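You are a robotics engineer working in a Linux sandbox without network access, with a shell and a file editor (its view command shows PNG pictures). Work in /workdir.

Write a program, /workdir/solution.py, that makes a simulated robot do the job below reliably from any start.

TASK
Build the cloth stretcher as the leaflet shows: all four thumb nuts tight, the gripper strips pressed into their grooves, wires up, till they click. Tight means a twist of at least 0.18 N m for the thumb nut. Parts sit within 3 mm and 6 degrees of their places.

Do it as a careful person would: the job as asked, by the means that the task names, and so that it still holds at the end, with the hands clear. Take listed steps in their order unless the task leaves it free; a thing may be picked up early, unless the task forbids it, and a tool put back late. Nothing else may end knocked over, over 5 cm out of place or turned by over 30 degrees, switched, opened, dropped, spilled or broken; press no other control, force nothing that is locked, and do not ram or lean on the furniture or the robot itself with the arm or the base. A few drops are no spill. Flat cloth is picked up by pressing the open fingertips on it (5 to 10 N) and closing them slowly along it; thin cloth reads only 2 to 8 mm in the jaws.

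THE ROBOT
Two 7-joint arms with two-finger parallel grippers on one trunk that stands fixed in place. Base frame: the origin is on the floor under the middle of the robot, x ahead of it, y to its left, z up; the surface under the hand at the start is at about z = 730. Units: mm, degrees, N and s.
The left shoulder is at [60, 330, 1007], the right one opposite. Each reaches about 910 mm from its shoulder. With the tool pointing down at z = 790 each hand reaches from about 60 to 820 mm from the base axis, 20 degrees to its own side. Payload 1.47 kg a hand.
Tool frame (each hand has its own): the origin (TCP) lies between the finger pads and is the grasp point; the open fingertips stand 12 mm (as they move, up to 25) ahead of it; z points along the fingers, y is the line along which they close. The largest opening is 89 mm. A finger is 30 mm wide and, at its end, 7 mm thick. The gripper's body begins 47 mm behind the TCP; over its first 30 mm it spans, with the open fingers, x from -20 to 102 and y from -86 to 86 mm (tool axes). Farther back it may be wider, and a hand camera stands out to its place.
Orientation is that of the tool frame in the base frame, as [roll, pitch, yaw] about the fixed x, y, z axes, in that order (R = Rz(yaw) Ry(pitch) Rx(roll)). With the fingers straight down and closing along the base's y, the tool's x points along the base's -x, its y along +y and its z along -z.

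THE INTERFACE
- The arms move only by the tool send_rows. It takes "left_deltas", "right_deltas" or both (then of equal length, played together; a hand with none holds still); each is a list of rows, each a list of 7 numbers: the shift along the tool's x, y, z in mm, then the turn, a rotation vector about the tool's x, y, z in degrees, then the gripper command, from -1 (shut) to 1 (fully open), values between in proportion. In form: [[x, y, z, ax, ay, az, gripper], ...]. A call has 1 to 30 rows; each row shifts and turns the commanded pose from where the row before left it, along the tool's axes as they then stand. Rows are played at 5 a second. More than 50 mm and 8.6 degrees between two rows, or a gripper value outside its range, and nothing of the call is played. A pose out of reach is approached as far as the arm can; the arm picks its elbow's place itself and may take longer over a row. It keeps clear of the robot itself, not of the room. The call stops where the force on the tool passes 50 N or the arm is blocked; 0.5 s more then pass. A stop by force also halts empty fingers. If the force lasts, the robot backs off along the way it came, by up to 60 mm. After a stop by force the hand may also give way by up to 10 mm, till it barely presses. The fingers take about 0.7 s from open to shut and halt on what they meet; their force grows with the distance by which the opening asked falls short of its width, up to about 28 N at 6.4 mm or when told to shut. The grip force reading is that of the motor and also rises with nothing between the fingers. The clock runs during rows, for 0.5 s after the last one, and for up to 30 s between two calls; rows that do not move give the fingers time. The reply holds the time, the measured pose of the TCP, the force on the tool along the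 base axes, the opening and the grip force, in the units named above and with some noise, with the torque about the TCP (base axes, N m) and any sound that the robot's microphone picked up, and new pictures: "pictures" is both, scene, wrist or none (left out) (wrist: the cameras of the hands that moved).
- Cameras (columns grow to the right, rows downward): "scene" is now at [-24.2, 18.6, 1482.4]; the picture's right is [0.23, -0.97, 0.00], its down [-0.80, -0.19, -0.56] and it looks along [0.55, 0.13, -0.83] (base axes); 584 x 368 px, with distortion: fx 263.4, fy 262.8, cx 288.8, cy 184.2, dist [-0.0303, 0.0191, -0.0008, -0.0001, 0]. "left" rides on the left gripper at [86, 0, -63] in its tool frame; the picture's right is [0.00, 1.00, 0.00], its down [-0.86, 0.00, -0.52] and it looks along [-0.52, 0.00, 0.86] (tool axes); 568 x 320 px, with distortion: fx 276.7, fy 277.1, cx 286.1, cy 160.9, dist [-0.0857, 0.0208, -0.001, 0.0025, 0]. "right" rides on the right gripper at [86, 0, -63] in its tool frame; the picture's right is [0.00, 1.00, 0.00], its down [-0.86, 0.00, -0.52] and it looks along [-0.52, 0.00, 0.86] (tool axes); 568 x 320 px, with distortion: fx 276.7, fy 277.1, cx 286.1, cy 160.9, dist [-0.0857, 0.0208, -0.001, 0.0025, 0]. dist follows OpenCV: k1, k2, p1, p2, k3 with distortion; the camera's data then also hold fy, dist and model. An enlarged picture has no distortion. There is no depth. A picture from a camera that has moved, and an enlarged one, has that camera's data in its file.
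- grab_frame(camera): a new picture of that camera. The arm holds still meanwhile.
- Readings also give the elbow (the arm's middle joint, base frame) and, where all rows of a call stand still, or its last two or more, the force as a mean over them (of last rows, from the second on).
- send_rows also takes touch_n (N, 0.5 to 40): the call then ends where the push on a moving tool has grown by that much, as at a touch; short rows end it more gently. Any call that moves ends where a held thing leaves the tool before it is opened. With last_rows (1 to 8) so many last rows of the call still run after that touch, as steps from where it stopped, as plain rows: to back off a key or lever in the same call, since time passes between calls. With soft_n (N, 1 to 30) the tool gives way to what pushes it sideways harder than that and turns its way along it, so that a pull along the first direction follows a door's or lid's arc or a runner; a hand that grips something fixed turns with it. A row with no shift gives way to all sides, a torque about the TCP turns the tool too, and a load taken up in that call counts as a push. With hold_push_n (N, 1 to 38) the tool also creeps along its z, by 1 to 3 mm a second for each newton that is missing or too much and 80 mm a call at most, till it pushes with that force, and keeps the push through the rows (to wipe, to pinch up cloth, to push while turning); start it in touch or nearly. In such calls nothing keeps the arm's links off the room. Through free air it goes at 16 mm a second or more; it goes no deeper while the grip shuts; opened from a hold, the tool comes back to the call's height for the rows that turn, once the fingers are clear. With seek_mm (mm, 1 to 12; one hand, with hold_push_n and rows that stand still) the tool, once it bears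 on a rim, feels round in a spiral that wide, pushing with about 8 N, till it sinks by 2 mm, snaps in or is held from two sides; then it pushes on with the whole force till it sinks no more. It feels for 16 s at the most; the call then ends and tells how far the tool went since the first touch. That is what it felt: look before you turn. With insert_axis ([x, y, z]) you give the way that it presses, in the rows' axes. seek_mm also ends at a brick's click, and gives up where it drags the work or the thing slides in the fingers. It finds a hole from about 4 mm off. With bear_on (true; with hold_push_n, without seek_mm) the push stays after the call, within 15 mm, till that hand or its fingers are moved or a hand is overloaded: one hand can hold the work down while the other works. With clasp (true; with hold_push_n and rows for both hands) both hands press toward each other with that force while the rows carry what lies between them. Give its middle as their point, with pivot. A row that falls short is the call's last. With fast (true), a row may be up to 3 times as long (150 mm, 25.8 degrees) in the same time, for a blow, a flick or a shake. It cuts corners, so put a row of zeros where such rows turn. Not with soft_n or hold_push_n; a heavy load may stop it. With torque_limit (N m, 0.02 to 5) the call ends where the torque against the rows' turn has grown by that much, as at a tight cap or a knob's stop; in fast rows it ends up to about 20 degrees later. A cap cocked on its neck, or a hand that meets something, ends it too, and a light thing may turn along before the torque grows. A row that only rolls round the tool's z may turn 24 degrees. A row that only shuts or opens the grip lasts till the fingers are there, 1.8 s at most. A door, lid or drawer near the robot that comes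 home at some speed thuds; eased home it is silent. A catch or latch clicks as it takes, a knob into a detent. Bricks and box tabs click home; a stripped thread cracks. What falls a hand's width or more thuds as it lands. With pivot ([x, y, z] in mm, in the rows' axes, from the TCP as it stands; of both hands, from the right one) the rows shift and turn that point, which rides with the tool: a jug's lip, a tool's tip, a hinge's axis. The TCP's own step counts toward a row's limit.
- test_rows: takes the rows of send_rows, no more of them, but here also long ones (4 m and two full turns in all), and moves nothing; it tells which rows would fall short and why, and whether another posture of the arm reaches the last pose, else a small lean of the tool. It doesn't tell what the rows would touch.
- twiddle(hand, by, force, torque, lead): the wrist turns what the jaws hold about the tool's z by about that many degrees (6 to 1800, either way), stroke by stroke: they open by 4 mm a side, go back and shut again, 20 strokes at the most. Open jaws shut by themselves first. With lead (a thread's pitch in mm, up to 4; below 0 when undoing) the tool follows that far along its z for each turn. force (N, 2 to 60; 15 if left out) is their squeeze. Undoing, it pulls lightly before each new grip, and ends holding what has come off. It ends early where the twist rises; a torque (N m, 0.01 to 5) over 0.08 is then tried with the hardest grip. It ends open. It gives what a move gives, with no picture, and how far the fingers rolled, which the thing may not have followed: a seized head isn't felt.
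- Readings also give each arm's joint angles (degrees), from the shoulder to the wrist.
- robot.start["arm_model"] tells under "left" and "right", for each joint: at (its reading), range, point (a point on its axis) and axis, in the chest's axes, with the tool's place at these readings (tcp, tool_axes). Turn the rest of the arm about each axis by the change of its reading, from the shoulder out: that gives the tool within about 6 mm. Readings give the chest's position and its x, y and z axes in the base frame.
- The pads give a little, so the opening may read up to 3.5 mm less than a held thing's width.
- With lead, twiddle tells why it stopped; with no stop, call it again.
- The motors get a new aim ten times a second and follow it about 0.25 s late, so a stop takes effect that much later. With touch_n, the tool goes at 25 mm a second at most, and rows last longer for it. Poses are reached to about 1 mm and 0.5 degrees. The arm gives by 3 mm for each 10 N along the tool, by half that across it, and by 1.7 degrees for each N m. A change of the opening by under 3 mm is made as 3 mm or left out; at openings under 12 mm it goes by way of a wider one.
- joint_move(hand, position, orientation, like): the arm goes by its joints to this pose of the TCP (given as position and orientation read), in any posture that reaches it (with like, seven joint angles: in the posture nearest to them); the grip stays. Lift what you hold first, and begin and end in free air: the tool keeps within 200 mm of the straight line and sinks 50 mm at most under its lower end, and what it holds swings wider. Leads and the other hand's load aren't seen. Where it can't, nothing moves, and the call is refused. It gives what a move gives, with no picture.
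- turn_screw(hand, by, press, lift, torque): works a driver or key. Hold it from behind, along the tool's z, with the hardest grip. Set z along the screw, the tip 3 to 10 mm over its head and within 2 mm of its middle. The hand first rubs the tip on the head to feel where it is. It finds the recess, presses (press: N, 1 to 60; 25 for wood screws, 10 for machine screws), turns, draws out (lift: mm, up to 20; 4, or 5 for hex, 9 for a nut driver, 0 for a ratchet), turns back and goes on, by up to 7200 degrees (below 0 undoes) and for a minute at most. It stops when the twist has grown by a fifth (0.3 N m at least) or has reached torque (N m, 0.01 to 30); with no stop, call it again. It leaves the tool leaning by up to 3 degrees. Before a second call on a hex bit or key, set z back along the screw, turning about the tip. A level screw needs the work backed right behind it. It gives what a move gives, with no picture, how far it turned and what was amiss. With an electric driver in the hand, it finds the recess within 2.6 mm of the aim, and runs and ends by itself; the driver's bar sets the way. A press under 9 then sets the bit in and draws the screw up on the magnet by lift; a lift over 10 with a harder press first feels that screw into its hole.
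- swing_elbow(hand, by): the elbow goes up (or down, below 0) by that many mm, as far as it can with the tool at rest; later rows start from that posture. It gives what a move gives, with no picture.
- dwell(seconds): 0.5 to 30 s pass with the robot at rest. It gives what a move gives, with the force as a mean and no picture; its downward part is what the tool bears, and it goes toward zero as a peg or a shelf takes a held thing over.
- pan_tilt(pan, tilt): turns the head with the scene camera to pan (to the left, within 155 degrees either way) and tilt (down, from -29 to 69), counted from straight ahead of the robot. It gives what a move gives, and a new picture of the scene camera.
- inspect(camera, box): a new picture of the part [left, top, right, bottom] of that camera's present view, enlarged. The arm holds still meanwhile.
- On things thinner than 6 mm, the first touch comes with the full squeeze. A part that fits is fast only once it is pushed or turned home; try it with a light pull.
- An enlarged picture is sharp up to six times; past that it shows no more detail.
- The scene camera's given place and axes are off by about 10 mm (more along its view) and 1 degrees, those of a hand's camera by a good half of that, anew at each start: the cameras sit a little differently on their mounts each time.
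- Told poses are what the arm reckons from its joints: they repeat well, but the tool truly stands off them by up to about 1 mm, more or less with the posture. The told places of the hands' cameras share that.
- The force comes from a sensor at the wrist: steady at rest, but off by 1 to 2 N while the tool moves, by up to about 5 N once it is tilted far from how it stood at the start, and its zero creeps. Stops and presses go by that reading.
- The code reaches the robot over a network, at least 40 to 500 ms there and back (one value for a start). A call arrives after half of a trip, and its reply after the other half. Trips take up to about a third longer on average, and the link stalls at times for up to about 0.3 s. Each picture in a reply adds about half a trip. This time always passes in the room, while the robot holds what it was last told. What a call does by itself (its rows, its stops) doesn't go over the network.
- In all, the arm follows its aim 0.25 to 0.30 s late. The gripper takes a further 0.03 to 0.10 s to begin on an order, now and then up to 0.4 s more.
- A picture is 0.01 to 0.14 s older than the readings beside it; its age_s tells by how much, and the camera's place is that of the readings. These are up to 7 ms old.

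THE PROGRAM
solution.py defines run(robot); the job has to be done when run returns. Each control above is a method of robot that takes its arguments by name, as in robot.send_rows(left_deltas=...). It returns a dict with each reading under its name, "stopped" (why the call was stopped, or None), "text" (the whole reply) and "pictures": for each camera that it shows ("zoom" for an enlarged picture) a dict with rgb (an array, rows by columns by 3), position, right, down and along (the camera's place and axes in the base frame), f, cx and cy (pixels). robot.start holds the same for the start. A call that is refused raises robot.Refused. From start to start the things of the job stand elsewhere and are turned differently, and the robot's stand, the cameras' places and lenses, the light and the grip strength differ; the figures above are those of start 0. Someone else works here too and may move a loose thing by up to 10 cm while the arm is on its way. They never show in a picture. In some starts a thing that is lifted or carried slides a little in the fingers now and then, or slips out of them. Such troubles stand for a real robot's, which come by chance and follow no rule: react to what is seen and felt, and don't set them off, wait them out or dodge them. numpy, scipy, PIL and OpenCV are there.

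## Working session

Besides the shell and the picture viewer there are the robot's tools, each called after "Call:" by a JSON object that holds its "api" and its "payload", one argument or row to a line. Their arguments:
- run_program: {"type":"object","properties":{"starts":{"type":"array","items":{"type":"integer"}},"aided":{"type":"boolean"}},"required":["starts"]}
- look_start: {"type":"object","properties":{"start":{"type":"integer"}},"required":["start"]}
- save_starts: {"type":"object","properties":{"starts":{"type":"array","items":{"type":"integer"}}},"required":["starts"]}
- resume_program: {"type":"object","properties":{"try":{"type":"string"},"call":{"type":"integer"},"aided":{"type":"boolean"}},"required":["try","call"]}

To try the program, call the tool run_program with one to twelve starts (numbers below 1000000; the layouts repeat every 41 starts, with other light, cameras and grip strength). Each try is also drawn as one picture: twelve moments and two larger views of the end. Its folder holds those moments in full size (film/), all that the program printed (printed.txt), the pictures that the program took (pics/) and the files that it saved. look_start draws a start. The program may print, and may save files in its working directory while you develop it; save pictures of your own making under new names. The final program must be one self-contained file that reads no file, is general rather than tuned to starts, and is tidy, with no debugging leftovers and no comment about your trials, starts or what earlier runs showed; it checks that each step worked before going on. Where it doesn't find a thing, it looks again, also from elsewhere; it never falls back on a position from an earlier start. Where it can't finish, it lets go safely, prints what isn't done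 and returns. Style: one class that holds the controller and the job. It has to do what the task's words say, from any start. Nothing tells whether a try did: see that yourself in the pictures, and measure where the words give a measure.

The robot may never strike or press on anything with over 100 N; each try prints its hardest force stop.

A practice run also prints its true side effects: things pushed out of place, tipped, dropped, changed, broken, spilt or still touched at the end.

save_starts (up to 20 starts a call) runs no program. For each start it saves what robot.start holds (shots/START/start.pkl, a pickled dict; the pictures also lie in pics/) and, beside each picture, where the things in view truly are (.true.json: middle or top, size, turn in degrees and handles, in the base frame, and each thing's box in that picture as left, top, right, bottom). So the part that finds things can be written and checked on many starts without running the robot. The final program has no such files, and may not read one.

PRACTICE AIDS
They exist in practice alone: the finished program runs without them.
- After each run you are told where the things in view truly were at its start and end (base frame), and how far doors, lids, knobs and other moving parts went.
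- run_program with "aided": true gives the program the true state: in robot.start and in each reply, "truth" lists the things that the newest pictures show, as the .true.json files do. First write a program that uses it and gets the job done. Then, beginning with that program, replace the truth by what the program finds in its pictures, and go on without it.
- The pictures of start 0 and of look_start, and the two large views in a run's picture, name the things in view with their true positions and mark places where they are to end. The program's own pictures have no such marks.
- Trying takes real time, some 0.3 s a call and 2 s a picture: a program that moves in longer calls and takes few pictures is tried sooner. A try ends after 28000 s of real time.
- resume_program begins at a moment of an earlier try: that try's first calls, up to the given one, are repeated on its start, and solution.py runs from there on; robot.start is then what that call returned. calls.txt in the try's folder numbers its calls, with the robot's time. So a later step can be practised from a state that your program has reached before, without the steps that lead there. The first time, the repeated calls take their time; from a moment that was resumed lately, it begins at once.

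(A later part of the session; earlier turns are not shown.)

```bash
cd /workdir && cat src/50_build.py
```

```text
    # ------------------------------------------------------------ making room

    def studs_in_reach(self, pose, limit):
        """Whether a hand that points straight down reaches each stud of a base in this pose."""
        return all(min(norm(self.wrist(hand, pose @ place @ shift(z=50) @ FINGERS_DOWN)) for hand in HANDS) < limit for place in PLACES['nut'])

    def working_pose(self):
        """Where the base has to stand for all studs to be in reach: as near as can be to where it is."""
        fixtures = placed(*[(f.pose, f.boxes) for f in self.fixtures])
        if not self.studs_in_reach(self.base.pose, 636):
            for step in sorted(itertools.product(range(-110, 1, 5), range(-60, 61, 5)), key=norm):
                pose = shift(*step) @ self.base.pose
                if self.studs_in_reach(pose, 628) and gap(placed((pose @ shift(z=9), FINISHED)), fixtures) > 7:
                    return pose
        return self.base.pose

    def building_site(self, kind):
        """The room that the stretcher takes up by the time this kind of part is due, on its way to the working pose too."""
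        if kind in ('cheek', 'brace'):
            return [(self.base.pose @ place, SHAPES['cheek'].bulk) for place in PLACES['cheek']]
        goal = self.working_pose()
        return [(blend(self.base.pose, goal, share), FINISHED) for share in (0, .5, 1)]

    def hemmed_in(self, part, pose, site):
        """Whether a part in this pose is in the stretcher's way, or would be hard to take from beside it."""
        room = gap(placed((pose, part.shape.bulk)), placed(*site), 90)
        if not 8 < room < 90:
            return room <= 8
        enough = max(3, min((plan.cost for plan in itertools.islice(self.pick_plans(part, pose), 12)), default=np.inf) + .5)
        return enough < np.inf and not any(plan.cost < enough for plan in self.pick_plans(part, pose, site))

    def make_room(self):
        """Moves the parts that would be hemmed in, while they are still easy to take."""
        for part in self.loose():
            site = self.building_site(part.kind)
            if part.kind != 'cheek' and self.hemmed_in(part, part.pose, site):
                part = part if part.sure else self.examine(part)
                if self.hemmed_in(part, part.pose, site):
                    self.move_aside(part, lambda pose: not self.hemmed_in(part, pose, site))

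    def slide_base(self, goal):
        """Slides the stretcher over the mat by its brace."""
        brace = next(part for part in self.built() if part.kind == 'brace')
        obstacles, width, options = self.obstacles([brace]), brace.shape.size[1], []
        for hand, yaw, spot in itertools.product(HANDS, (0, 180), (0, -25, 25)):
            grasp = brace.place @ turn(z=yaw) @ shift(spot, 0, 20) @ FINGERS_DOWN @ shift(z=-fingertip(width))
            cost = self.effort(hand, self.base.pose @ grasp, width + 14, obstacles, 75) + self.strain(hand, shift(z=75) @ goal @ grasp)
            options.append((cost + abs(spot) / 25, len(options), hand, grasp))
        cost, _, hand, grasp = min(options)
        if cost == np.inf:
            raise Trouble('no hand reaches the brace to slide the stretcher')
        self.hover(hand, shift(z=75) @ self.base.pose @ grasp, width + 14, brace)
        self.close_on(hand, self.base.pose @ grasp, width, 'brace')
        before = self.tool(hand)
        self.line(hand, shift(*(goal - self.base.pose)[:2, 3]) @ self.aim[hand], (4, 2), touch_n=20)
        self.base.pose = shift(*(self.tool(hand) - before)[:2, 3]) @ self.base.pose
        self.set_jaws(hand, width + 14)
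        self.back_off(hand, shift(z=75) @ self.aim[hand])
        self.sight(hand, brace, brace.place)

    def hover(self, hand, pose, opening, part):
        """Takes an empty hand to a pose over a part of the stretcher and sights that part."""
        self.park(OTHER[hand])
        self.grip[hand] = 2 * opening / OPEN - 1
        self.travel(hand, pose)
        return self.sight(hand, part, part.place)

    # ------------------------------------------------------------ building

    def fetch(self, kind):
        """Takes up a part of this kind in a grasp that suits one of its places; returns the hand."""
        if not self.loose(kind):
            self.survey()
        if not self.loose(kind):
            self.mirages.clear()
            self.misfits.clear()
            self.vain_searches += 1
            raise Trouble(f'no loose {kind} is in sight')
        part = min(self.loose(kind), key=lambda part: (
            self.noted(self.setbacks, kind, part.pose) + norm(part.pose[:2, 3] - (300, 0)) / 400 - part.score))

        def handy(pose):
            plan = self.direct_plan(part, pose) if kind != 'nut' or pose[2, 2] > .995 else None
            return plan is not None and plan.cost < 3.5

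        for moves_left in range(4, -1, -1):
            part = self.examine(part)
            self.setbacks.append((kind, part.pose[:3, 3]))
            if handy(part.pose) or not moves_left or not self.move_aside(part, handy):
                break
        plan = self.direct_plan(part, part.pose)
        if not plan:
            raise Trouble(f'there is no way to take the {kind} to its place')
        self.take(part, plan)
        return plan.hand

    def watch(self, hand, part, place):
        """Brings the free hand to where its camera sees this place from the side."""
        watcher, goal = OTHER[hand], self.base.pose @ place
        marks = apply(goal, [(x * part.shape.size[0] / 2, 0, HOLDS[part.kind].depth + 4) for x in (-1.05, -.8, .8, 1.05)])
        target, solids = marks.mean(0), self.obstacles(extra=self.arm(hand)[:2])
        aims = []
        for bearing, tilt, further in itertools.product(range(45, 136, 15), (62, 52, 42), (1, 1.3)):
            aim = (turn(z=SIDE[watcher] * bearing) @ turn(y=tilt))[:3, 2] * further
            lengthwise = 0 if part.kind == 'nut' else (unit(aim[:2]) @ goal[:2, 0]) ** 2
            aims.append((aim, .7 * lengthwise + (62 - tilt) / 25 + further + 4 * hidden(marks, target + 310 * aim, solids).mean()))
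        stand = self.viewpoint(watcher, target, 310, aims, beside=self.whole_arm(hand, room=20))
        if stand.cost < np.inf:
            self.grip[watcher] = 1.
            self.travel(watcher, stand.pose, optional=True)

    def side_views(self, camera, part, place):
        """Enlarged views of a part and its place, end by end."""
        half, station = part.shape.size[0] / 2, Record(pose=np.eye(4), kind='error')
        spans = [(-half, half)] if half < 100 or camera == 'scene' else [(-half, 0), (0, half)]
        poses = self.pose_of(part), self.base.pose @ place
        marks = [[apply(pose, (x, 0, z)) for pose in poses for x in span for z in (0, part.shape.size[2])] for span in spans]
        return [view for points in marks if (view := self.zoom_on(camera, points, 22, station))]

    def find_tilt(self, views, cheek):
        """Sets a cheek to the tilt in its slot that fits the views best."""
        options = []
        for tilt in (0, 2, -2, 4, -4):
            cheek.pose = cheek.place @ turn(x=tilt)
            share = self.fit(views, [cheek], [(cheek, (.4, .4, .3, 1, .05, .15))], (1.6, 1, .7))[0].share
            options.append((share - .01 * abs(tilt), tilt, cheek.pose))
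            if share > .85:
                break
        cheek.pose = max(options)[2]

    def sight(self, hand, part, place):
        """Finds the part, the base and the parts that take it, from all three cameras at once."""
        views = [self.snap(hand), *self.side_views(OTHER[hand], part, place), *self.side_views('scene', part, place)]
        for view in views[1:]:
            view.tools[hand] = views[0].tools[hand]
        seats = [other for other in self.built() if other.kind in HOLDS[part.kind].seats and other.carrier]
        frames = [(self.base, (1.5, 1.5, .7, .1, .1, .4)), *self.stations(views[::-1], (1, 1, 1, .15, .15, .15))]
        for other in self.built():
            if other.fast and other.kind != 'nut' and not any(other is seat for seat in seats):
                other.pose = other.place
        self.locate_base(views, frames, without=part)
        for seat in seats:
            if seat.kind == 'cheek':
                self.find_tilt(views, seat)
        frames += [(seat, (.4, .4, .1, .5 if seat.kind == 'cheek' else .05, .05, .15)) for seat in seats]
        parts = [part] + [other for other in self.built() if other is not part]
        loose = (3, .4, 2, .4, 2, .4) if part.carrier == hand else (1, 1, 1, 1, 1, 1)
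        result = self.fit(views, parts, [(part, loose), *frames], (2.5, 1.6, 1, .7, .5))[0]
        if result.share < .75:
            self.search(views, part, np.eye(3), 2 * np.array(loose))
            result = self.fit(views, parts, [(part, loose), *frames], (2.5, 1.6, 1, .7, .5))[0]
        return result

    def ends(self, part, place):
        """Where the two ends of a part's underside are, from their places and in the frame of the place."""
        ends = np.array([(s * min(100, part.shape.size[0] / 2), 0, 0) for s in (-1, 1)])
        return apply(inverse(self.base.pose @ place) @ self.pose_of(part), ends) - ends

    def rims(self, kind, place):
        """How far the two rims that take a part's ends truly lie from their places, in the frame of the place."""
        seats = [part for part in self.built() if part.kind in HOLDS[kind].seats and part.carrier]
        offsets = np.zeros((2, 3))
        for k, s in enumerate((-1, 1) if seats else ()):
            rim = s * min(100, SHAPES[kind].size[0] / 2), 0, HOLDS[kind].rim
            seat = min(seats, key=lambda seat: abs(apply(inverse(seat.place) @ place, rim)[1]))
            offsets[k] = apply(inverse(place) @ seat.pose @ inverse(seat.place) @ place, rim) - rim
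        return offsets

    def way_in(self, part, place, scatter=None):
        """Tool poses that take the held part into its place: the end far from the fingers first, each end aimed at its own rim.

        The aim is set off by scatter (along, and across at each end); without it, the way goes on from where the part is.
        """
        hold, half = HOLDS[part.kind], min(100, part.shape.size[0] / 2)
        first = int(part.grasp.tool[0, 3] < 0)
        drops = np.radians(hold.slope) * half * np.array([-1, 1]) * (2 * first - 1)
        rims, ends = self.rims(part.kind, place), self.ends(part, place)
        top = min(hold.depth + 6, (ends[:, 2] + drops * ramp(ends[:, 2].mean(), hold.level - 3, hold.level)).max())
        marks = top, hold.rim + .5, hold.rim - .8, hold.rim - 5, hold.rim - 8, hold.level, hold.level - 3, -2.5
        heights = np.array(sorted((z for z in marks if -2.5 <= z <= top), reverse=True))
        settled = np.clip(rims[:, 0].mean(), -.5, .5)
        along = np.interp(heights - hold.rim, (-8, -5, -.8, .5), (settled, rims[1 - first, 0], rims[1 - first, 0], rims[first, 0]))
        along += ends[:, 0].mean() - along[0] if scatter is None else scatter[0]
        across = ends[:, 1] if scatter is None else rims[:, 1] + scatter[1:]
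        yaw = np.degrees(np.diff(across)[0] / 2 / half) * (part.kind != 'nut')
        slopes = np.degrees(drops[1] / half) * ramp(heights, hold.level - 3, hold.level)
        return [self.base.pose @ place @ shift(x, across.mean(), z) @ turn(0, slope, yaw) @ inverse(part.pose)
                for x, z, slope in zip(along, heights, slopes)]

    def insert(self, hand, place):
        """Lowers the held part into its place. On a rim it feels round for the way in; failing that, it lifts and aims anew."""
        part, hold, chance = self.held[hand], HOLDS[self.held[hand].kind], np.random.default_rng(0)
        before, move = np.inf, None
        for attempt in range(24):
            if self.sight(hand, part, place).share < .45:
                raise Trouble(f'the {part.kind} does not show well in the fingers')
            ends = self.ends(part, place)
            heights = ends[:, 2]
            if heights.min() < hold.depth + 2 and abs(ends - self.rims(part.kind, place))[:, :2].max() > 3.5:
                self.line(hand, shift(z=hold.depth + 10 - heights.min()) @ self.aim[hand], (4, 2))
                move = None
                continue
            if heights.max() < hold.home:
                return
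            if move and (move == 'aim' or before - heights.mean() > 1.5):
                move = 'push'
            else:
                move = 'feel' if move == 'push' and heights.min() > hold.home - 1 else 'aim'
            before = heights.mean()
            if move == 'feel':
                self.send(hand, self.still(hand, 5), hold_push_n=8, seek_mm=3, insert_axis=(-self.tool(hand)[2, :3]).tolist())
            elif move == 'push':
                self.lower(hand, self.way_in(part, place), 7)
            else:
                self.line(hand, shift(z=3) @ self.aim[hand], (3, 2))
                self.lower(hand, self.way_in(part, place, min(.1 * attempt, .8) * chance.standard_normal(3).clip(-2, 2)), 4)
            self.note('insert', attempt, self.ends(part, place)[:, 2].mean(), self.ends(part, place), self.rims(part.kind, place)[:, :2], self.load(hand), move)
        raise Trouble(f'the {part.kind} does not go into its place')

    def lower(self, hand, path, force):
        self.line(hand, path[0], (4, 2))
        self.send(hand, self.rows(hand, [self.aim[hand], *path[1:]], (1.6, 1)) + self.still(hand), touch_n=force)

    def add(self, kind):
        """Fetches a part, sets it in its place and checks that it stays there when let go."""
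        hand = self.fetch(kind)
        part = self.held[hand]
        cost, place = self.best_place(hand, kind, part.grasp, self.obstacles())
        if cost == np.inf:
            raise Trouble(f'the {kind} has slid too far in the fingers')
        self.travel(hand, shift(z=HOLDS[kind].depth + 12) @ self.base.pose @ place @ inverse(part.pose))
        if kind != 'nut':
            self.watch(hand, part, place)
        self.insert(hand, place)
        part.place = place
        self.let_go(hand, 'base')
        part.pose = part.pose if kind == 'nut' else place
        self.check_seated(part, self.sight(hand, part, place))
        part.fast = kind not in ('nut', 'strip')

    def check_seated(self, part, sighting):
        """Checks that a part shows in its place, and low enough."""
        ends = self.ends(part, part.place)
        self.note('confirm', sighting, ends)
        if sighting.share < .5 or ends[:, 2].max() > HOLDS[part.kind].home or abs(ends[:, :2]).max() > 2.5:
            self.unseat(part)

    def unseat(self, part):
        """A part that is not in its place counts as loose again."""
        part.pose, part.carrier, part.sure = self.pose_of(part), None, False
        self.misfits.append((part.kind, part.pose[:3, 3]))
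        raise Trouble(f'the {part.kind} does not sit in its place')
```

```bash
cd /workdir && cat src/60_fasten.py src/70_run.py; cat ed.py build.py
```

```text
    # ------------------------------------------------------------ fastening

    def tighten(self, nut):
        """Turns a nut down its stud till the twist rises, and checks that it bears on the rail."""
        def around(hand, height):
            axis = (self.base.pose @ nut.place @ shift(*self.rims('nut', nut.place).mean(0)[:2], height + 3))[:3, 3]
            return shift(*axis) @ turn(z=heading(axis - self.shoulder[hand]) + 75) @ FINGERS_DOWN @ shift(z=-fingertip(width))

        width, tight = nut.shape.size[1], False
        hand = min(HANDS, key=lambda hand: self.strain(hand, around(hand, 24)) + apart(self.tool(hand), around(hand, 24))[0] / 500)
        for _ in range(7):
            self.check_seated(nut, self.hover(hand, around(hand, 24), width + 12, nut))
            height = self.ends(nut, nut.place)[:, 2].mean()
            if tight and height < 2.5:
                nut.fast = True
                return
            self.reach_in(hand, around(hand, max(height, 0)), 'nut')
            reply = self.call('twiddle', hand=hand, by=1200, force=15, torque=TIGHT, lead=THREAD_PITCH)
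            tight = 'rose to the torque' in (reply['stopped'] or '')
            nut.pose = nut.place @ shift(z=max(0, height - THREAD_PITCH * reply.get('fingers rolled', 0) / 360))
            self.back_off(hand, shift(z=22) @ self.aim[hand])
        raise Trouble('the nut does not get tight')

    def press_pose(self, strip, spot):
        """The best hand, and its pose in the base's frame, to press on a spot along a strip with shut fingers."""
        obstacles, options = self.obstacles([strip]), []
        for hand, (cost, pose) in itertools.product(HANDS, self.fingertip_poses(strip.place @ shift(spot, 0, 16))):
            cost += self.effort(hand, self.base.pose @ pose, 0, obstacles, 30)
            options.append((cost + apart(self.tool(hand), self.base.pose @ pose)[0] / 1000, len(options), hand, pose))
        if min(options)[0] == np.inf:
            raise Trouble('no hand reaches the strip to press it')
        return min(options)[2:]

    def press(self, strip):
        """Presses a strip down, a little harder at each step, till it clicks."""
        for spot in (0, -30, 30):
            hand, pose = self.press_pose(strip, spot)
            self.check_seated(strip, self.hover(hand, shift(z=30) @ self.base.pose @ pose, 0, strip))
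            self.line(hand, shift(z=6) @ self.base.pose @ pose)
            heard = self.line(hand, shift(z=-5) @ self.base.pose @ pose, (1.6, 2), touch_n=4).get('heard', '')
            while 'snap' not in heard and self.load(hand)[2] < HARDEST_PRESS and (self.tool(hand) - self.base.pose @ pose)[2, 3] > -6:
                step = np.r_[(GIVE * self.load(hand))[:2], -2.5]
                heard = self.line(hand, shift(*step) @ self.aim[hand], (1.3, 2)).get('heard', '')
            self.note('pressed', heard, self.load(hand), (self.tool(hand) - self.base.pose @ pose)[:3, 3])
            empty = 'snap' not in heard and self.load(hand)[2] < 10
            self.line(hand, shift(z=35) @ self.aim[hand], (6, 2))
            if empty:
                self.unseat(strip)
            self.check_seated(strip, self.hover(hand, shift(z=30) @ self.base.pose @ pose, 30, strip))
            if 'snap' in heard:
                strip.fast = True
                return
        raise Trouble('the strip does not click')

    # ------------------------------------------------------------ the job

    def get_ready(self):
        for hand in HANDS:
            self.unwind(hand)
        self.calibrate()

    def next_step(self, kind):
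        """Does the next thing that this step of the leaflet needs."""
        unfastened = [part for part in self.built() if part.kind == kind and not part.fast]
        if unfastened and kind in ('nut', 'strip'):
            (self.tighten if kind == 'nut' else self.press)(unfastened[0])
        elif unfastened:
            part = unfastened[0]
            stand = self.best_viewpoint(self.pose_of(part)[:3, 3], 300, self.about(UP))
            self.check_seated(part, self.hover(stand.hand, stand.pose, OPEN, part))
            part.fast = True
        else:
            self.make_room()
            if kind not in ('cheek', 'brace') and apart(self.working_pose(), self.base.pose)[0] > 1:
                self.slide_base(self.working_pose())
            self.add(kind)

    def missing(self, kind):
        return len(PLACES[kind]) - sum(part.kind == kind and part.fast for part in self.parts)

    def free_hands(self):
        """Draws both hands back and lays down what they hold."""
        for hand in sorted(HANDS, key=lambda hand: -self.tool(hand)[2, 3]):
            part = self.held[hand]
            if not part:
                self.set_jaws(hand, max(self.width(hand) + 8, 20))
            if self.clearance(hand, self.tool(hand), self.obstacles()) < 10:
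                self.back_off(hand, shift(z=20 + (HOLDS[part.kind].depth if part else 20)) @ self.aim[hand], (5, 3))
        for hand in HANDS:
            if self.held[hand]:
                self.park(OTHER[hand])
                self.set_aside(hand)

    def persist(self, done, step, tries):
        """Repeats a step till done() holds. After a trouble it frees the hands and looks the table over."""
        shaken = False
        while not done():
            try:
                if shaken and self.mat:
                    self.free_hands()
                    self.survey()
                shaken = False
                step()
                self.dead_ends, self.vain_searches = [], 0
            except Trouble as trouble:
                self.note('TROUBLE', trouble)
                shaken, tries = True, tries - 1
                if not tries:
                    raise

    def run(self):
        try:
            self.persist(lambda: self.fixtures, self.get_ready, 3)
            home = self.base.pose
            for kind in PLACES:
                for left in reversed(range(len(PLACES[kind]))):
                    self.persist(lambda: self.missing(kind) <= left, lambda: self.next_step(kind), 10)
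            self.persist(lambda: apart(self.base.pose, home)[0] < 40, lambda: self.slide_base(home), 2)
        except Trouble as trouble:
            print(f'Stopped: {trouble}.')
        for leave in (self.free_hands, *[lambda hand=hand: self.park(hand) for hand in HANDS]):
            try:
                leave()
            except Trouble as trouble:
                print(f'While leaving: {trouble}.')
        undone = [f'{self.missing(kind)} x {kind}' for kind in PLACES if self.missing(kind)]
        print('Not done: ' + ', '.join(undone) + '.' if undone else 'The stretcher is built.')


def run(robot):
    StretcherJob(robot).run()
def sub(f,a,b,n=1):
    s=open(f).read();assert a in s,(f,a);open(f,'w').write(s.replace(a,b,n))
def cut(f,a,b,new):
    s=open(f).read();i=s.index(a);j=s.index(b,i) if b else len(s);open(f,'w').write(s[:i]+new+s[j:])
H,C,S,F,P,B,N,R=['/workdir/src/'+x+'.py' for x in ('00_head','10_class','20_see','30_find','40_pick','50_build','60_fasten','70_run')]
import glob
open('/workdir/core.py','w').write(''.join(open(f).read() for f in sorted(glob.glob('/workdir/src/*.py'))))
```

```bash
cd /workdir && sed -n 205,275p src/30_find.py; echo ------; sed -n 300,375p src/00_head.py
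```

```text
        """The table in enlarged pictures from the head."""
        middle, station = self.base.pose[:3, 3], Record(pose=np.eye(4), kind='error')
        return [view for x, y in itertools.product((-110, 200), (-520, -200, 120, 440))
                if (view := self.zoom_on('scene', middle + [(x + a, y + b, 0) for a in (-160, 160) for b in (-165, 165)], station=station))]

    def find_parts(self, views, kinds, middle, span, remembered=()):
        """Adds the loose parts that the views show, as many of each kind as are missing. Remembered ones go before doubtful ones."""
        for kind in kinds:
            missing = len(PLACES[kind]) - sum(part.kind == kind for part in self.parts)
            solids = [(self.pose_of(part), part.shape.solid) for part in self.parts if part.carrier not in HANDS]
            spots = self.sightings(views, kind, middle, span, missing + (10 if kind in ('strip', 'cheek') else 4), solids + self.leaflet())
            spots += [Spot(self.mat.pose @ shift(0, y)) for y in STANDS if kind == 'cheek']
            found = self.candidates(views, kind, spots, (0, 90, 25, -25) if kind == 'strip' else (0,))
            aloft = (self.identify(views, kind, spot) for spot in self.triangulate(views, kind, middle, span, missing + 4))
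            found += itertools.islice((part for part in aloft if part.fit.share > .68 and part.score > .6), missing)
            found = [part for part in found if self.noted(self.mirages, kind, part.pose) < (2 if views[0].camera in HANDS else 1)
                     and part.score > .45 and self.on_table(apply(part.pose, [part.shape.middle]))]
            for part in sorted(found + [part for part in remembered if part.kind == kind], key=self.doubt):
                if missing and gap(placed((part.pose, part.shape.solid)), placed(*solids)) > -5:
                    part.examined |= any(other.kind == kind and apart(other.pose, part.pose)[0] < 8 for other in remembered)
                    self.parts.append(part)
                    solids.append((part.pose, part.shape.solid))
                    missing -= 1

    @staticmethod
    def doubt(part):
        """Above 0 for a find that needs a closer look. A nut has few edges, so its colour match counts too."""
        return 0 if part.examined else .8 - part.score + (.65 - part.match) * (part.kind == 'nut')

    @staticmethod
    def noted(notes, kind, pose):
        """How many of the notes (kind, point) are about this kind of part at this spot."""
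        return sum(other == kind and norm(pose[:2, 3] - point[:2]) < 15 for other, point in notes)

    def find_clutter(self, views):
        """Small things of a strong colour that do not belong to the kit, as something to keep clear of."""
        cells = np.dstack(np.meshgrid(np.arange(-200, 380, 3.), np.arange(-760, 620, 3.))) + self.mat.pose[:2, 3]
        masked = [(self.pose_of(part), part.shape.bulk + [[-6], [6]]) for part in self.parts if part.carrier not in HANDS]
        vivid = self.overhead(views, 'vivid', cells, 20, masked + [(f.pose, f.boxes) for f in self.fixtures])
        _, _, stats, middles = cv2.connectedComponentsWithStats((vivid > .5).astype(np.uint8))
        return [Record(pose=shift(*cells[int(row), int(column)], self.table), boxes=boxes((-22, 22, -22, 22, 0, 46)))
                for (_, _, width, height, area), (column, row) in zip(stats, middles) if area > 35 and 6 < min(width, height) <= max(width, height) < 24]

    def find_seated(self, views):
        """Counts in the parts of the present step that left the fingers over their places and show in them."""
        for kind in [kind for kind in PLACES if self.open_places(kind)][:1]:
            for place in self.open_places(kind):
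                part = self.new_part(kind, place @ shift(z=4 if kind == 'nut' else 0))
                part.carrier, part.place, part.sure = 'base', place, True
                if self.noted(self.releases, kind, self.pose_of(part)) and self.noted(self.misfits, kind, self.pose_of(part)) < 2:
                    near = self.showing(views, self.pose_of(part)[:3, 3], part.shape.size[0] / 2)
                    result = self.fit(near, [part], [(part, (.5, .5, 2 if kind == 'nut' else .5, .2, .2, .2))], (2.5, 1.6, 1))[0]
                    self.note('seated?', kind, result, self.tint(near, part))
                    if result.share > .7 and self.tint(near, part) > .5:
                        self.parts.append(part)

    def take_stock(self, wide, views):
        """Finds the leaflet, clutter and all loose parts in pictures from the head, and checks the doubtful ones from near by."""
        remembered = [part for part in self.loose() if part.examined]
        for part in remembered:
            part.sure = False
        self.parts = [part for part in self.parts if part is self.base or part.carrier]
        self.fixtures = [Record(pose=self.mat.pose, boxes=np.r_[self.mat.shape.solid, CHEEK_STANDS])]
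        self.fixtures += filter(None, [self.find_leaflet(wide)])
        self.find_seated(views)
        region = self.mat.pose[:2, 3] + (80, -50), (300, 630)
        self.find_parts(views, self.unseen(), *region, remembered)
        self.fixtures += self.find_clutter(views)
        for _ in range(2):
            doubtful = [part for part in self.loose() if not part.examined and self.doubt(part) > 0]
            self.verify(doubtful)
------
# ---------------------------------------------------------------- pictures

def told_camera(picture):
    u, _, v = np.linalg.svd(np.array([picture['right'], picture['down'], picture['along']], float).T)
    return frame(u @ v, picture['position'])


def project(picture, points):
    """Pixels of points given in the camera's frame; those behind or far beside it land far outside."""
    x, y = np.clip(points[..., :2] / np.maximum(points[..., 2:], 1e-3), -2, 2).reshape(-1, 2).T
    if 'dist' in picture:
        k1, k2, p1, p2, k3 = picture['dist']
        r2 = x * x + y * y
        radial = 1 + r2 * (k1 + r2 * (k2 + r2 * k3))
        x, y = x * radial + 2 * p1 * x * y + p2 * (r2 + 2 * x * x), y * radial + p1 * (r2 + 2 * y * y) + 2 * p2 * x * y
    pixels = np.c_[x * picture['f'] + picture['cx'], y * picture.get('fy', picture['f']) + picture['cy']]
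    return np.where(points[..., 2:] > 5, pixels.reshape(points.shape[:-1] + (2,)), -1e4)


def within(picture, pixels, margin=3):
    height, width = picture['rgb'].shape[:2]
    return ((pixels > margin - .5) & (pixels < (width - .5 - margin, height - .5 - margin))).all(-1)


def sample(image, pixels):
    return cv2.remap(image, pixels.astype(np.float32), None, cv2.INTER_LINEAR, borderMode=cv2.BORDER_REPLICATE)


def silhouette(picture, camera, solids):
    """1 where one of the placed boxes shows in the picture, else 0."""
    mask = np.zeros(picture['rgb'].shape[:2], np.uint8)
    signs = np.array(list(itertools.product((-1, 1), repeat=3)))
    for middle, axes, half in zip(*solids):
        corners = apply(inverse(camera), middle + (signs * half) @ axes.T)
        if corners[:, 2].min() > 10:
            cv2.fillConvexPoly(mask, cv2.convexHull(project(picture, corners).clip(-5000, 5000).astype(np.int32)), 1)
    return mask


def bar_matches(image, length, width, pitch):
    """The best match of a bar, brighter than its surroundings, at each cell of a map, and its heading."""
    rows, columns = image.shape
    side = int(np.hypot(rows, columns))
    long, wide, band = (2 * int(size / pitch / 2) + 1 for size in (length, width, 7))
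    best, headings = np.full(image.shape, -1, np.float32), np.zeros(image.shape, np.float32)
    for angle in np.linspace(0, 180, 2 if length == width < 50 else 45, endpoint=False):
        warp = cv2.getRotationMatrix2D((columns / 2, rows / 2), angle, 1)
        warp[:, 2] += (side - columns) / 2, (side - rows) / 2
        turned = cv2.warpAffine(image, warp, (side, side))
        inside, flank, cap = (cv2.blur(turned, size) for size in ((long, wide), (long, band), (band, wide)))
        match = inside.copy()
        for beside, size, axis in ((flank, wide, 0), (cap, long, 1)):
            one, other = (np.roll(beside, s * ((size + band) // 2 + int(7 / pitch)), axis) for s in (-1, 1))
            match -= .12 * (one + other) + .22 * np.maximum(one, other)
        match = cv2.warpAffine(match, warp, (columns, rows), flags=cv2.INTER_LINEAR | cv2.WARP_INVERSE_MAP)
        headings[match > best] = angle
        best = np.maximum(best, match)
    return best, headings


def edges_near(view, pixels, normals, reach):
    """Offsets and strengths of the colour edges along each normal, within reach pixels."""
    level = int(np.clip(np.ceil(np.log2(reach / 16)), 0, 4))
    if level not in view.cache:
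        view.cache[level] = cv2.GaussianBlur(view.picture['rgb'].astype(np.float32), (0, 0), .8 * 1.6 ** level)
    step = .6 * 1.7 ** level
    offsets = step * np.arange(-int(reach / step) - 2, int(reach / step) + 3)
    line = pixels[:, None] + offsets[:, None] * normals[:, None]
    aside = (normals[:, ::-1] * (1, -1))[:, None] * 1.2 * 1.5 ** level
    profile = sum(sample(view.cache[level], line + k * aside) for k in (-1, 0, 1)) / 3
    slope = np.linalg.norm(profile[:, 2:] - profile[:, :-2], axis=2)
    before, middle, after = slope[:, :-2], slope[:, 1:-1], slope[:, 2:]
    peak = (middle >= before) & (middle > after)
    fine = .5 * (before - after) / np.minimum(before - 2 * middle + after, -1e-9)
    return offsets[2:-2] + step * np.where(peak, fine, 0), peak * middle / (np.linalg.norm(profile[:, 2:-2], axis=2) + 70), step
```

```bash
cd /workdir && cat devjob.py sol_main.py ol.py t37.py t27.py
```

```text
"""Development wrapper: logs, overlays and checkpoints."""
import glob,sys,os,time,pickle,re,traceback
sys.path.insert(0,'/workdir')
import core
from core import *
np.set_printoptions(precision=2,suppress=True,linewidth=190)
def p6(M): return np.r_[M[:3,3],rotation_of(M)]
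def fmt(x):
    if isinstance(x,(float,np.floating)): return '%.2f'%x
    if isinstance(x,np.ndarray) and x.shape==(4,4): return str(p6(x))
    if isinstance(x,Record): return '{'+' '.join(f'{k}={fmt(v)}' for k,v in vars(x).items() if k in('share','count','kind','hand','cost','opening','pose','tint','grasp','tool'))+'}'
    if isinstance(x,(list,tuple)): return '('+' '.join(fmt(v) for v in x)+')'
    return re.sub(r'\s+',' ',str(x))
class Dev(StretcherJob):
    def __init__(s,robot):
        super().__init__(robot);s.n=0;s.t0=time.time();s.pics=0
    def note(s,*a):
        with open('log.txt','a') as f: f.write(f"{s.n} t{s.reading['time_s']:.0f} "+' '.join(fmt(x) for x in a)+'\n')
    def call(s,c,**a):
        s.n+=1;r=super().call(c,**a)
        t=r.get('text','')
        extra=[l for l in t.split('\n') if not re.match(r'(time_s|left_|right_|chest|head pan|picture|left joints|right joints|$)',l)]
        if c not in('grab_frame','inspect','pan_tilt') and (extra or r.get('stopped')):
            s.note('  >',c,{k:v for k,v in a.items() if 'deltas' not in k and k!='orientation'},' | '.join(extra)[:400])
        return r
    def overlay(s,tag,views,parts):
        os.makedirs('ov',exist_ok=True)
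        for k,v in enumerate(views):
            im=np.ascontiguousarray(v.picture['rgb'][...,::-1])
            for p in parts:
                P,_,cam=s.visible(v,p,s.bystanders(parts))
                for u in project(v.picture,apply(inverse(cam),P)): cv2.circle(im,tuple(int(a) for a in u*16),14,(0,0,255) if p.carrier in HANDS else(0,255,0),-1,cv2.LINE_AA,4)
            cv2.putText(im,f'{s.n} {tag}',(3,14),0,.5,(0,255,255),1);cv2.imwrite(f'ov/{s.n:04d}_{tag}_{k}.jpg',im,[cv2.IMWRITE_JPEG_QUALITY,92])
    def keep(s,tag,views):
        os.makedirs('st',exist_ok=True)
        V=[Record(**{k:({} if k=='cache' else x) for k,x in vars(v).items()}) for v in views]
        st={k:v for k,v in vars(s).items() if k not in('robot','lastviews','lastsnap')};st['reading']={k:v for k,v in s.reading.items() if k not in('pictures','truth')}
        pickle.dump((st,V,s.robot.start if tag=='stock' else None),open(f'st/{s.n:04d}_{tag}.pkl','wb'))
    def restore(s,f):
        st=pickle.load(open(f,'rb'))[0];st['reading'].update({k:v for k,v in s.robot.start.items() if k!='pictures'});vars(s).update(st)
        s.robot.start['pictures']=pickle.load(open(sorted(glob.glob('/workdir/runs/*_start%s/st/*stock.pkl'%re.search(r'_start(\d+)',f)[1]))[0],'rb'))[2]['pictures']
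        for p in s.parts+[s.mat]: p.shape=SHAPES[p.kind]
        for x in s.fixtures:
            if x.boxes.shape==LEAFLET.shape and np.allclose(x.boxes,LEAFLET): x.boxes=LEAFLET
    def take_stock(s,wide,views):
        s.keep('stock',[wide]+views);t=time.process_time();super().take_stock(wide,views)
        s.note('stock',time.process_time()-t,*[f"{p.kind[:2]}{np.round(apply(p.pose,p.shape.middle)[:2]).astype(int)}{p.score:.2f}{'e'*p.examined}" for p in s.loose()],len(s.fixtures));s.overlay('stock',views,s.loose())
    def pin_down(s,views,rough):
        s.rough=rough;p=super().pin_down(views,rough);s.note('identify',p,p.fit,'tilt',angle_between(p.pose[:3,2],UP));s.overlay('id',views,[p])
        s.keep('id',views)
        return p
    def take(s,part,plan):
        s.note('take',part.kind,plan.hand,plan.grasp,plan.opening,float(plan.cost),p6(plan.askew)[3:].round());super().take(part,plan);s.note('taken w',s.width(plan.hand))
    def feel(s,hand,view):
        p=s.held[hand];b=p.pose;s.keep('feel',[view]);super().feel(hand,view);s.note('feel',s.fit([view],[p],[],(.5,))[0],'moved',np.r_[(p.pose-b)[:3,3],rotation_of(p.pose@inverse(b))]);s.overlay('feel',[view],[p])
    def locate_base(s,views,frames,without=None):
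        b=s.base.pose;s.keep('base',views);s.lastviews=views
        try: super().locate_base(views,frames,without)
        except Trouble:
            s.overlay('basefail',views,s.built());raise
    def sight(s,hand,part,place):
        b,p=s.base.pose,part.pose;r=super().sight(hand,part,place);V=s.lastviews;del s.lastviews
        s.note('sight',r,'part',np.r_[(part.pose-p)[:3,3],rotation_of(part.pose@inverse(p))],'base',p6(inverse(b)@s.base.pose)[[0,1,5]],'ends',s.ends(part,place),'tilt',*[rotation_of(c.pose@inverse(c.place))[0] for c in s.built() if c.kind=='cheek'],'sh',*[f'{r.share:.2f}' for r in s.fit(V,s.built(),[],(.7,))])
        s.overlay('sight',V,s.built()+[p for p in s.held.values() if p]);return r
    def follow(s,hand,rows,stopped,in_air):
        t=s.aim[hand]
        for r in rows: t=t@shift(*r[:3])@turn(*r[3:6])
        if not stopped:
            with open('res.txt','a') as f: f.write(' '.join('%.2f'%x for x in np.r_[s.n,bool(in_air),(s.tool(hand)-t)[:3,3],rotation_of(s.tool(hand)@inverse(t)),s.load(hand)])+'\n')
        super().follow(hand,rows,stopped,in_air)
    def travel(s,hand,goal,optional=False):
        try: super().travel(hand,goal,optional)
        except Trouble:
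            s.failed=hand,goal;s.keep('travel',[]);raise
        with open('joints.txt','a') as f: f.write(f"{s.n} {hand} {np.array(s.reading[hand+'_joint angles'])} {s.reading[hand+'_elbow'][2]} {s.polar(hand,goal)} {norm(s.elbow(hand,None)-s.elbow(hand,s.tool(hand))):.0f} {np.array(s.wrist_bend(hand,goal))}\n")
    def unwind(s,hand):
        s.note('UNWIND',hand,s.reading[hand+'_joint angles']);super().unwind(hand)
    def watch(s,hand,part,place):
        super().watch(hand,part,place);s.note('watch',s.polar(OTHER[hand],s.tool(OTHER[hand])))
    def put_down(s,hand,pose):
        s.note('put_down',hand,pose);super().put_down(hand,pose)
    def tighten(s,p):
        s.keep('tighten',[]);s.note('TIGHTEN');super().tighten(p)
    def press(s,p):
        s.keep('press',[]);s.note('PRESS');super().press(p)
    def slide_base(s,g):
        s.keep('slide',[]);s.note('SLIDE',(g-s.base.pose)[:2,3]);super().slide_base(g);s.note('slid',s.base.pose)
    def make_room(s):
        s.keep('room',[]);t=time.process_time();super().make_room();s.note('room cpu',time.process_time()-t)
    def move_aside(s,p,good):
        s.keep('aside',[]);s.note('ASIDE',p.kind);r=super().move_aside(p,good);s.note('aside',r);return r
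    def way_down(s,*a):
        t=time.process_time();r=super().way_down(*a);s.note('way_down cpu',time.process_time()-t);return r
    def drag(s,p):
        s.note('DRAG',p.kind);return super().drag(p)
    def sweep(s):
        if s.unseen(): s.note('SWEEP',s.unseen())
        super().sweep()
    def find_parts(s,views,kinds,middle,span,*a):
        hand=views and views[0].camera!='scene'
        if hand: s.args=kinds,middle,span;s.keep('sweep',views)
        n=len(s.parts);t=time.process_time();super().find_parts(views,kinds,middle,span,*a)
        if hand: s.note('swept',middle,time.process_time()-t,*[(p,p.score) for p in s.parts[n:]])
    def close_on(s,hand,goal,width,kind):
        try: super().close_on(hand,goal,width,kind)
        except Trouble: s.note('closed to',s.lastw);raise
    def set_jaws(s,hand,width):
        r=super().set_jaws(hand,width)
        if width==0: s.lastw=s.width(hand)
        return r
    def snap(s,*a,**k):
        v=super().snap(*a,**k);s.lastsnap=v;return v
    def seize(s,part,plan):
        try: super().seize(part,plan)
        except Trouble: s.overlay('seize',[s.lastsnap],[part]);raise
    def roll_over(s,p,good):
        s.note('ROLL');return super().roll_over(p,good)
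    def add(s,kind):
        s.keep('add',[]);s.note('ADD',kind,'cpu',time.process_time(),'real',time.time()-s.t0);super().add(kind)
import sys
sys.path.insert(0,'/workdir')
from devjob import *
def run(robot):
    j=Dev(robot)
    try:
        j.run();j.keep('end',[]);j.note('END','cpu',time.process_time(),'real',time.time()-j.t0)
    except Exception as e:
        j.note(traceback.format_exc());print('FAIL',e)
"""offline helpers for st/*.pkl"""
import sys,glob,pickle
sys.path.insert(0,'/workdir')
from devjob import *
class R: Refused=Exception
def load(f):
    d=f.rsplit('/st/',1)[0]
    st,V,_=pickle.load(open(f,'rb'))
    fs=sorted(glob.glob(d+'/st/*stock.pkl'))
    r=R();r.start=pickle.load(open(fs[0],'rb'))[2] if fs else pickle.load(open('/workdir/shots/0/start.pkl','rb'))
    j=StretcherJob(r);vars(j).update(st);j.note=lambda*a:print(*[fmt(x) for x in a])
    for p in j.parts+[j.mat]: p.shape=SHAPES[p.kind]
    for x in j.fixtures:
        if x.boxes.shape==LEAFLET.shape and np.allclose(x.boxes,LEAFLET): x.boxes=LEAFLET
    for v in V:
        if not hasattr(v,'limbs'): v.limbs=[]
    return j,V
def crop(j,v,parts,point,half=14,size=420):
    cam=j.camera_of(v);c=project(v.picture,apply(inverse(cam),point[None]))[0]
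    sc=v.picture['f']/apply(inverse(cam),point)[2];k=size/(2*half*sc)
    M=np.array([[k,0,size/2-k*c[0]],[0,k,size/2-k*c[1]]])
    im=cv2.warpAffine(np.ascontiguousarray(v.picture['rgb'][...,::-1]),M,(size,size),flags=cv2.INTER_CUBIC)
    im=(255*(im/255.)**.7).astype(np.uint8)
    for p in parts:
        P,_,cam=j.visible(v,p,j.bystanders(parts))
        for u in project(v.picture,apply(inverse(cam),P)):
            u=M@np.r_[u,1];cv2.circle(im,tuple(int(a) for a in u*16),24,(0,0,255) if p.carrier in HANDS else(0,255,0),-1,cv2.LINE_AA,4)
    return im
def sheet(ims,cols,out):
    while len(ims)%cols: ims.append(0*ims[0])
    cv2.imwrite(out,np.vstack([np.hstack(ims[i:i+cols]) for i in range(0,len(ims),cols)]))
def settool(j,h,T):
    j.reading[h+'_position']=T[:3,3].tolist();j.reading[h+'_orientation']=Rotation.from_matrix(T[:3,:3]).as_euler('xyz',degrees=True).tolist()
from ol import *
import multiprocessing as mp
def one(f):
    j,V=load(f);h=V[0].camera;p=j.held[h]
    r0=j.fit(V,[p],[(p,(.6,.3,.6,.3,.3,.3))],(2,1.4,1,.7))[0];b=p.pose
    l0=j.search(V,p,np.eye(3),(.2,.1,.2,.1,.2,.1));out=[]
    fingers=placed((np.eye(4),gripper_boxes(p.grasp.width-6)[:2]))
    for dz in range(0,36,6):
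        p.pose=shift(z=dz)@b
        if dz and gap(placed((shift(z=dz-3)@b,p.shape.bulk)),fingers)>0: break
        l=j.search(V,p,np.eye(3),(3,.2,2.5,.2,4,.2));r=j.fit(V,[p],[(p,(1,.3,1,.3,1,.3))],(1.5,1,.7))[0]
        l=j.search(V,p,np.eye(3),(.2,.1,.2,.1,.2,.1))
        m=apply(p.pose,p.shape.middle)-apply(b,p.shape.middle)
        out.append((l+r.share-l0-r0.share,l-l0,r.share-r0.share,m[0],m[2],rotation_of(p.pose@inverse(b))[1],r.count))
    return f,p.kind,r0.share,l0,r0.count,max(out)
if __name__=='__main__':
    cv2.setNumThreads(1)
    F=sorted(glob.glob('runs/035_*/st/*feel.pkl')+glob.glob('runs/034_*/st/*feel.pkl')+glob.glob('runs/028_start13/st/*feel.pkl'))
    with mp.Pool(2) as P: R=P.map(one,F)
    pickle.dump(R,open('/tmp/feel.pkl','wb'))
    print(len(R))
    for f,k,s,l,c,o in sorted(R,key=lambda r:-r[5][0]):
        if o[0]>.08 and (np.hypot(o[3],o[4])>1.5 or abs(o[5])>1.5): print(f[5:16],f[-13:-9],k,'%.2f %.2f'%(s,l),c,np.array(o))
from ol import *
import multiprocessing as mp
def getid(run,n):
    j,V=load(f'runs/{run}/st/{n:04d}_id.pkl');j.note=lambda*a:0
    rough=getattr(j,'rough',None)
    if rough is None:
        kind=[r for r in pickle.load(open('/tmp/rows.pkl','rb')) if r[0]==run and r[1]==n][0][2]
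        sp=j.spot[0] if isinstance(j.spot,tuple) else j.spot
        rough=j.new_part(kind,sp@shift(*-SHAPES[kind].middle))
    rough.shape=SHAPES[rough.kind]
    for v in V: v.station.pose=np.eye(4)
    return j,V,rough
def show(j,V,p,size=380):
    mid=apply(p.pose,p.shape.middle)
    return [crop(j,v,[p],mid,half=max(30,p.shape.size[0]*.58),size=size) for v in V]
def one(c):
    run,n=c;j,V,rough=getid(run,n);t=time.process_time();p=j.pin_down(V,rough)
    ims=show(j,V,p);cv2.putText(ims[0],f'{run[4:]} {n} {p.kind} {p.fit.share:.2f}',(3,14),0,.5,(0,255,255),1)
    return f"{run} {n} {p.kind} {fmt(p.pose)} sh{p.fit.share:.2f} ti{p.tint:.2f} n{p.fit.count} rk{p.rank:.2f} {time.process_time()-t:.0f}s",ims
if __name__=='__main__':
    cv2.setNumThreads(1);A=sys.argv[1:];C=[(a.split(':')[0].replace('_','_start'),int(a.split(':')[1])) for a in A];ims=[]
    with mp.Pool(2) as P:
        for r,im in P.imap(one,C): print(r,flush=True);ims+=im
    sheet(ims,4,'/tmp/a.png')
```

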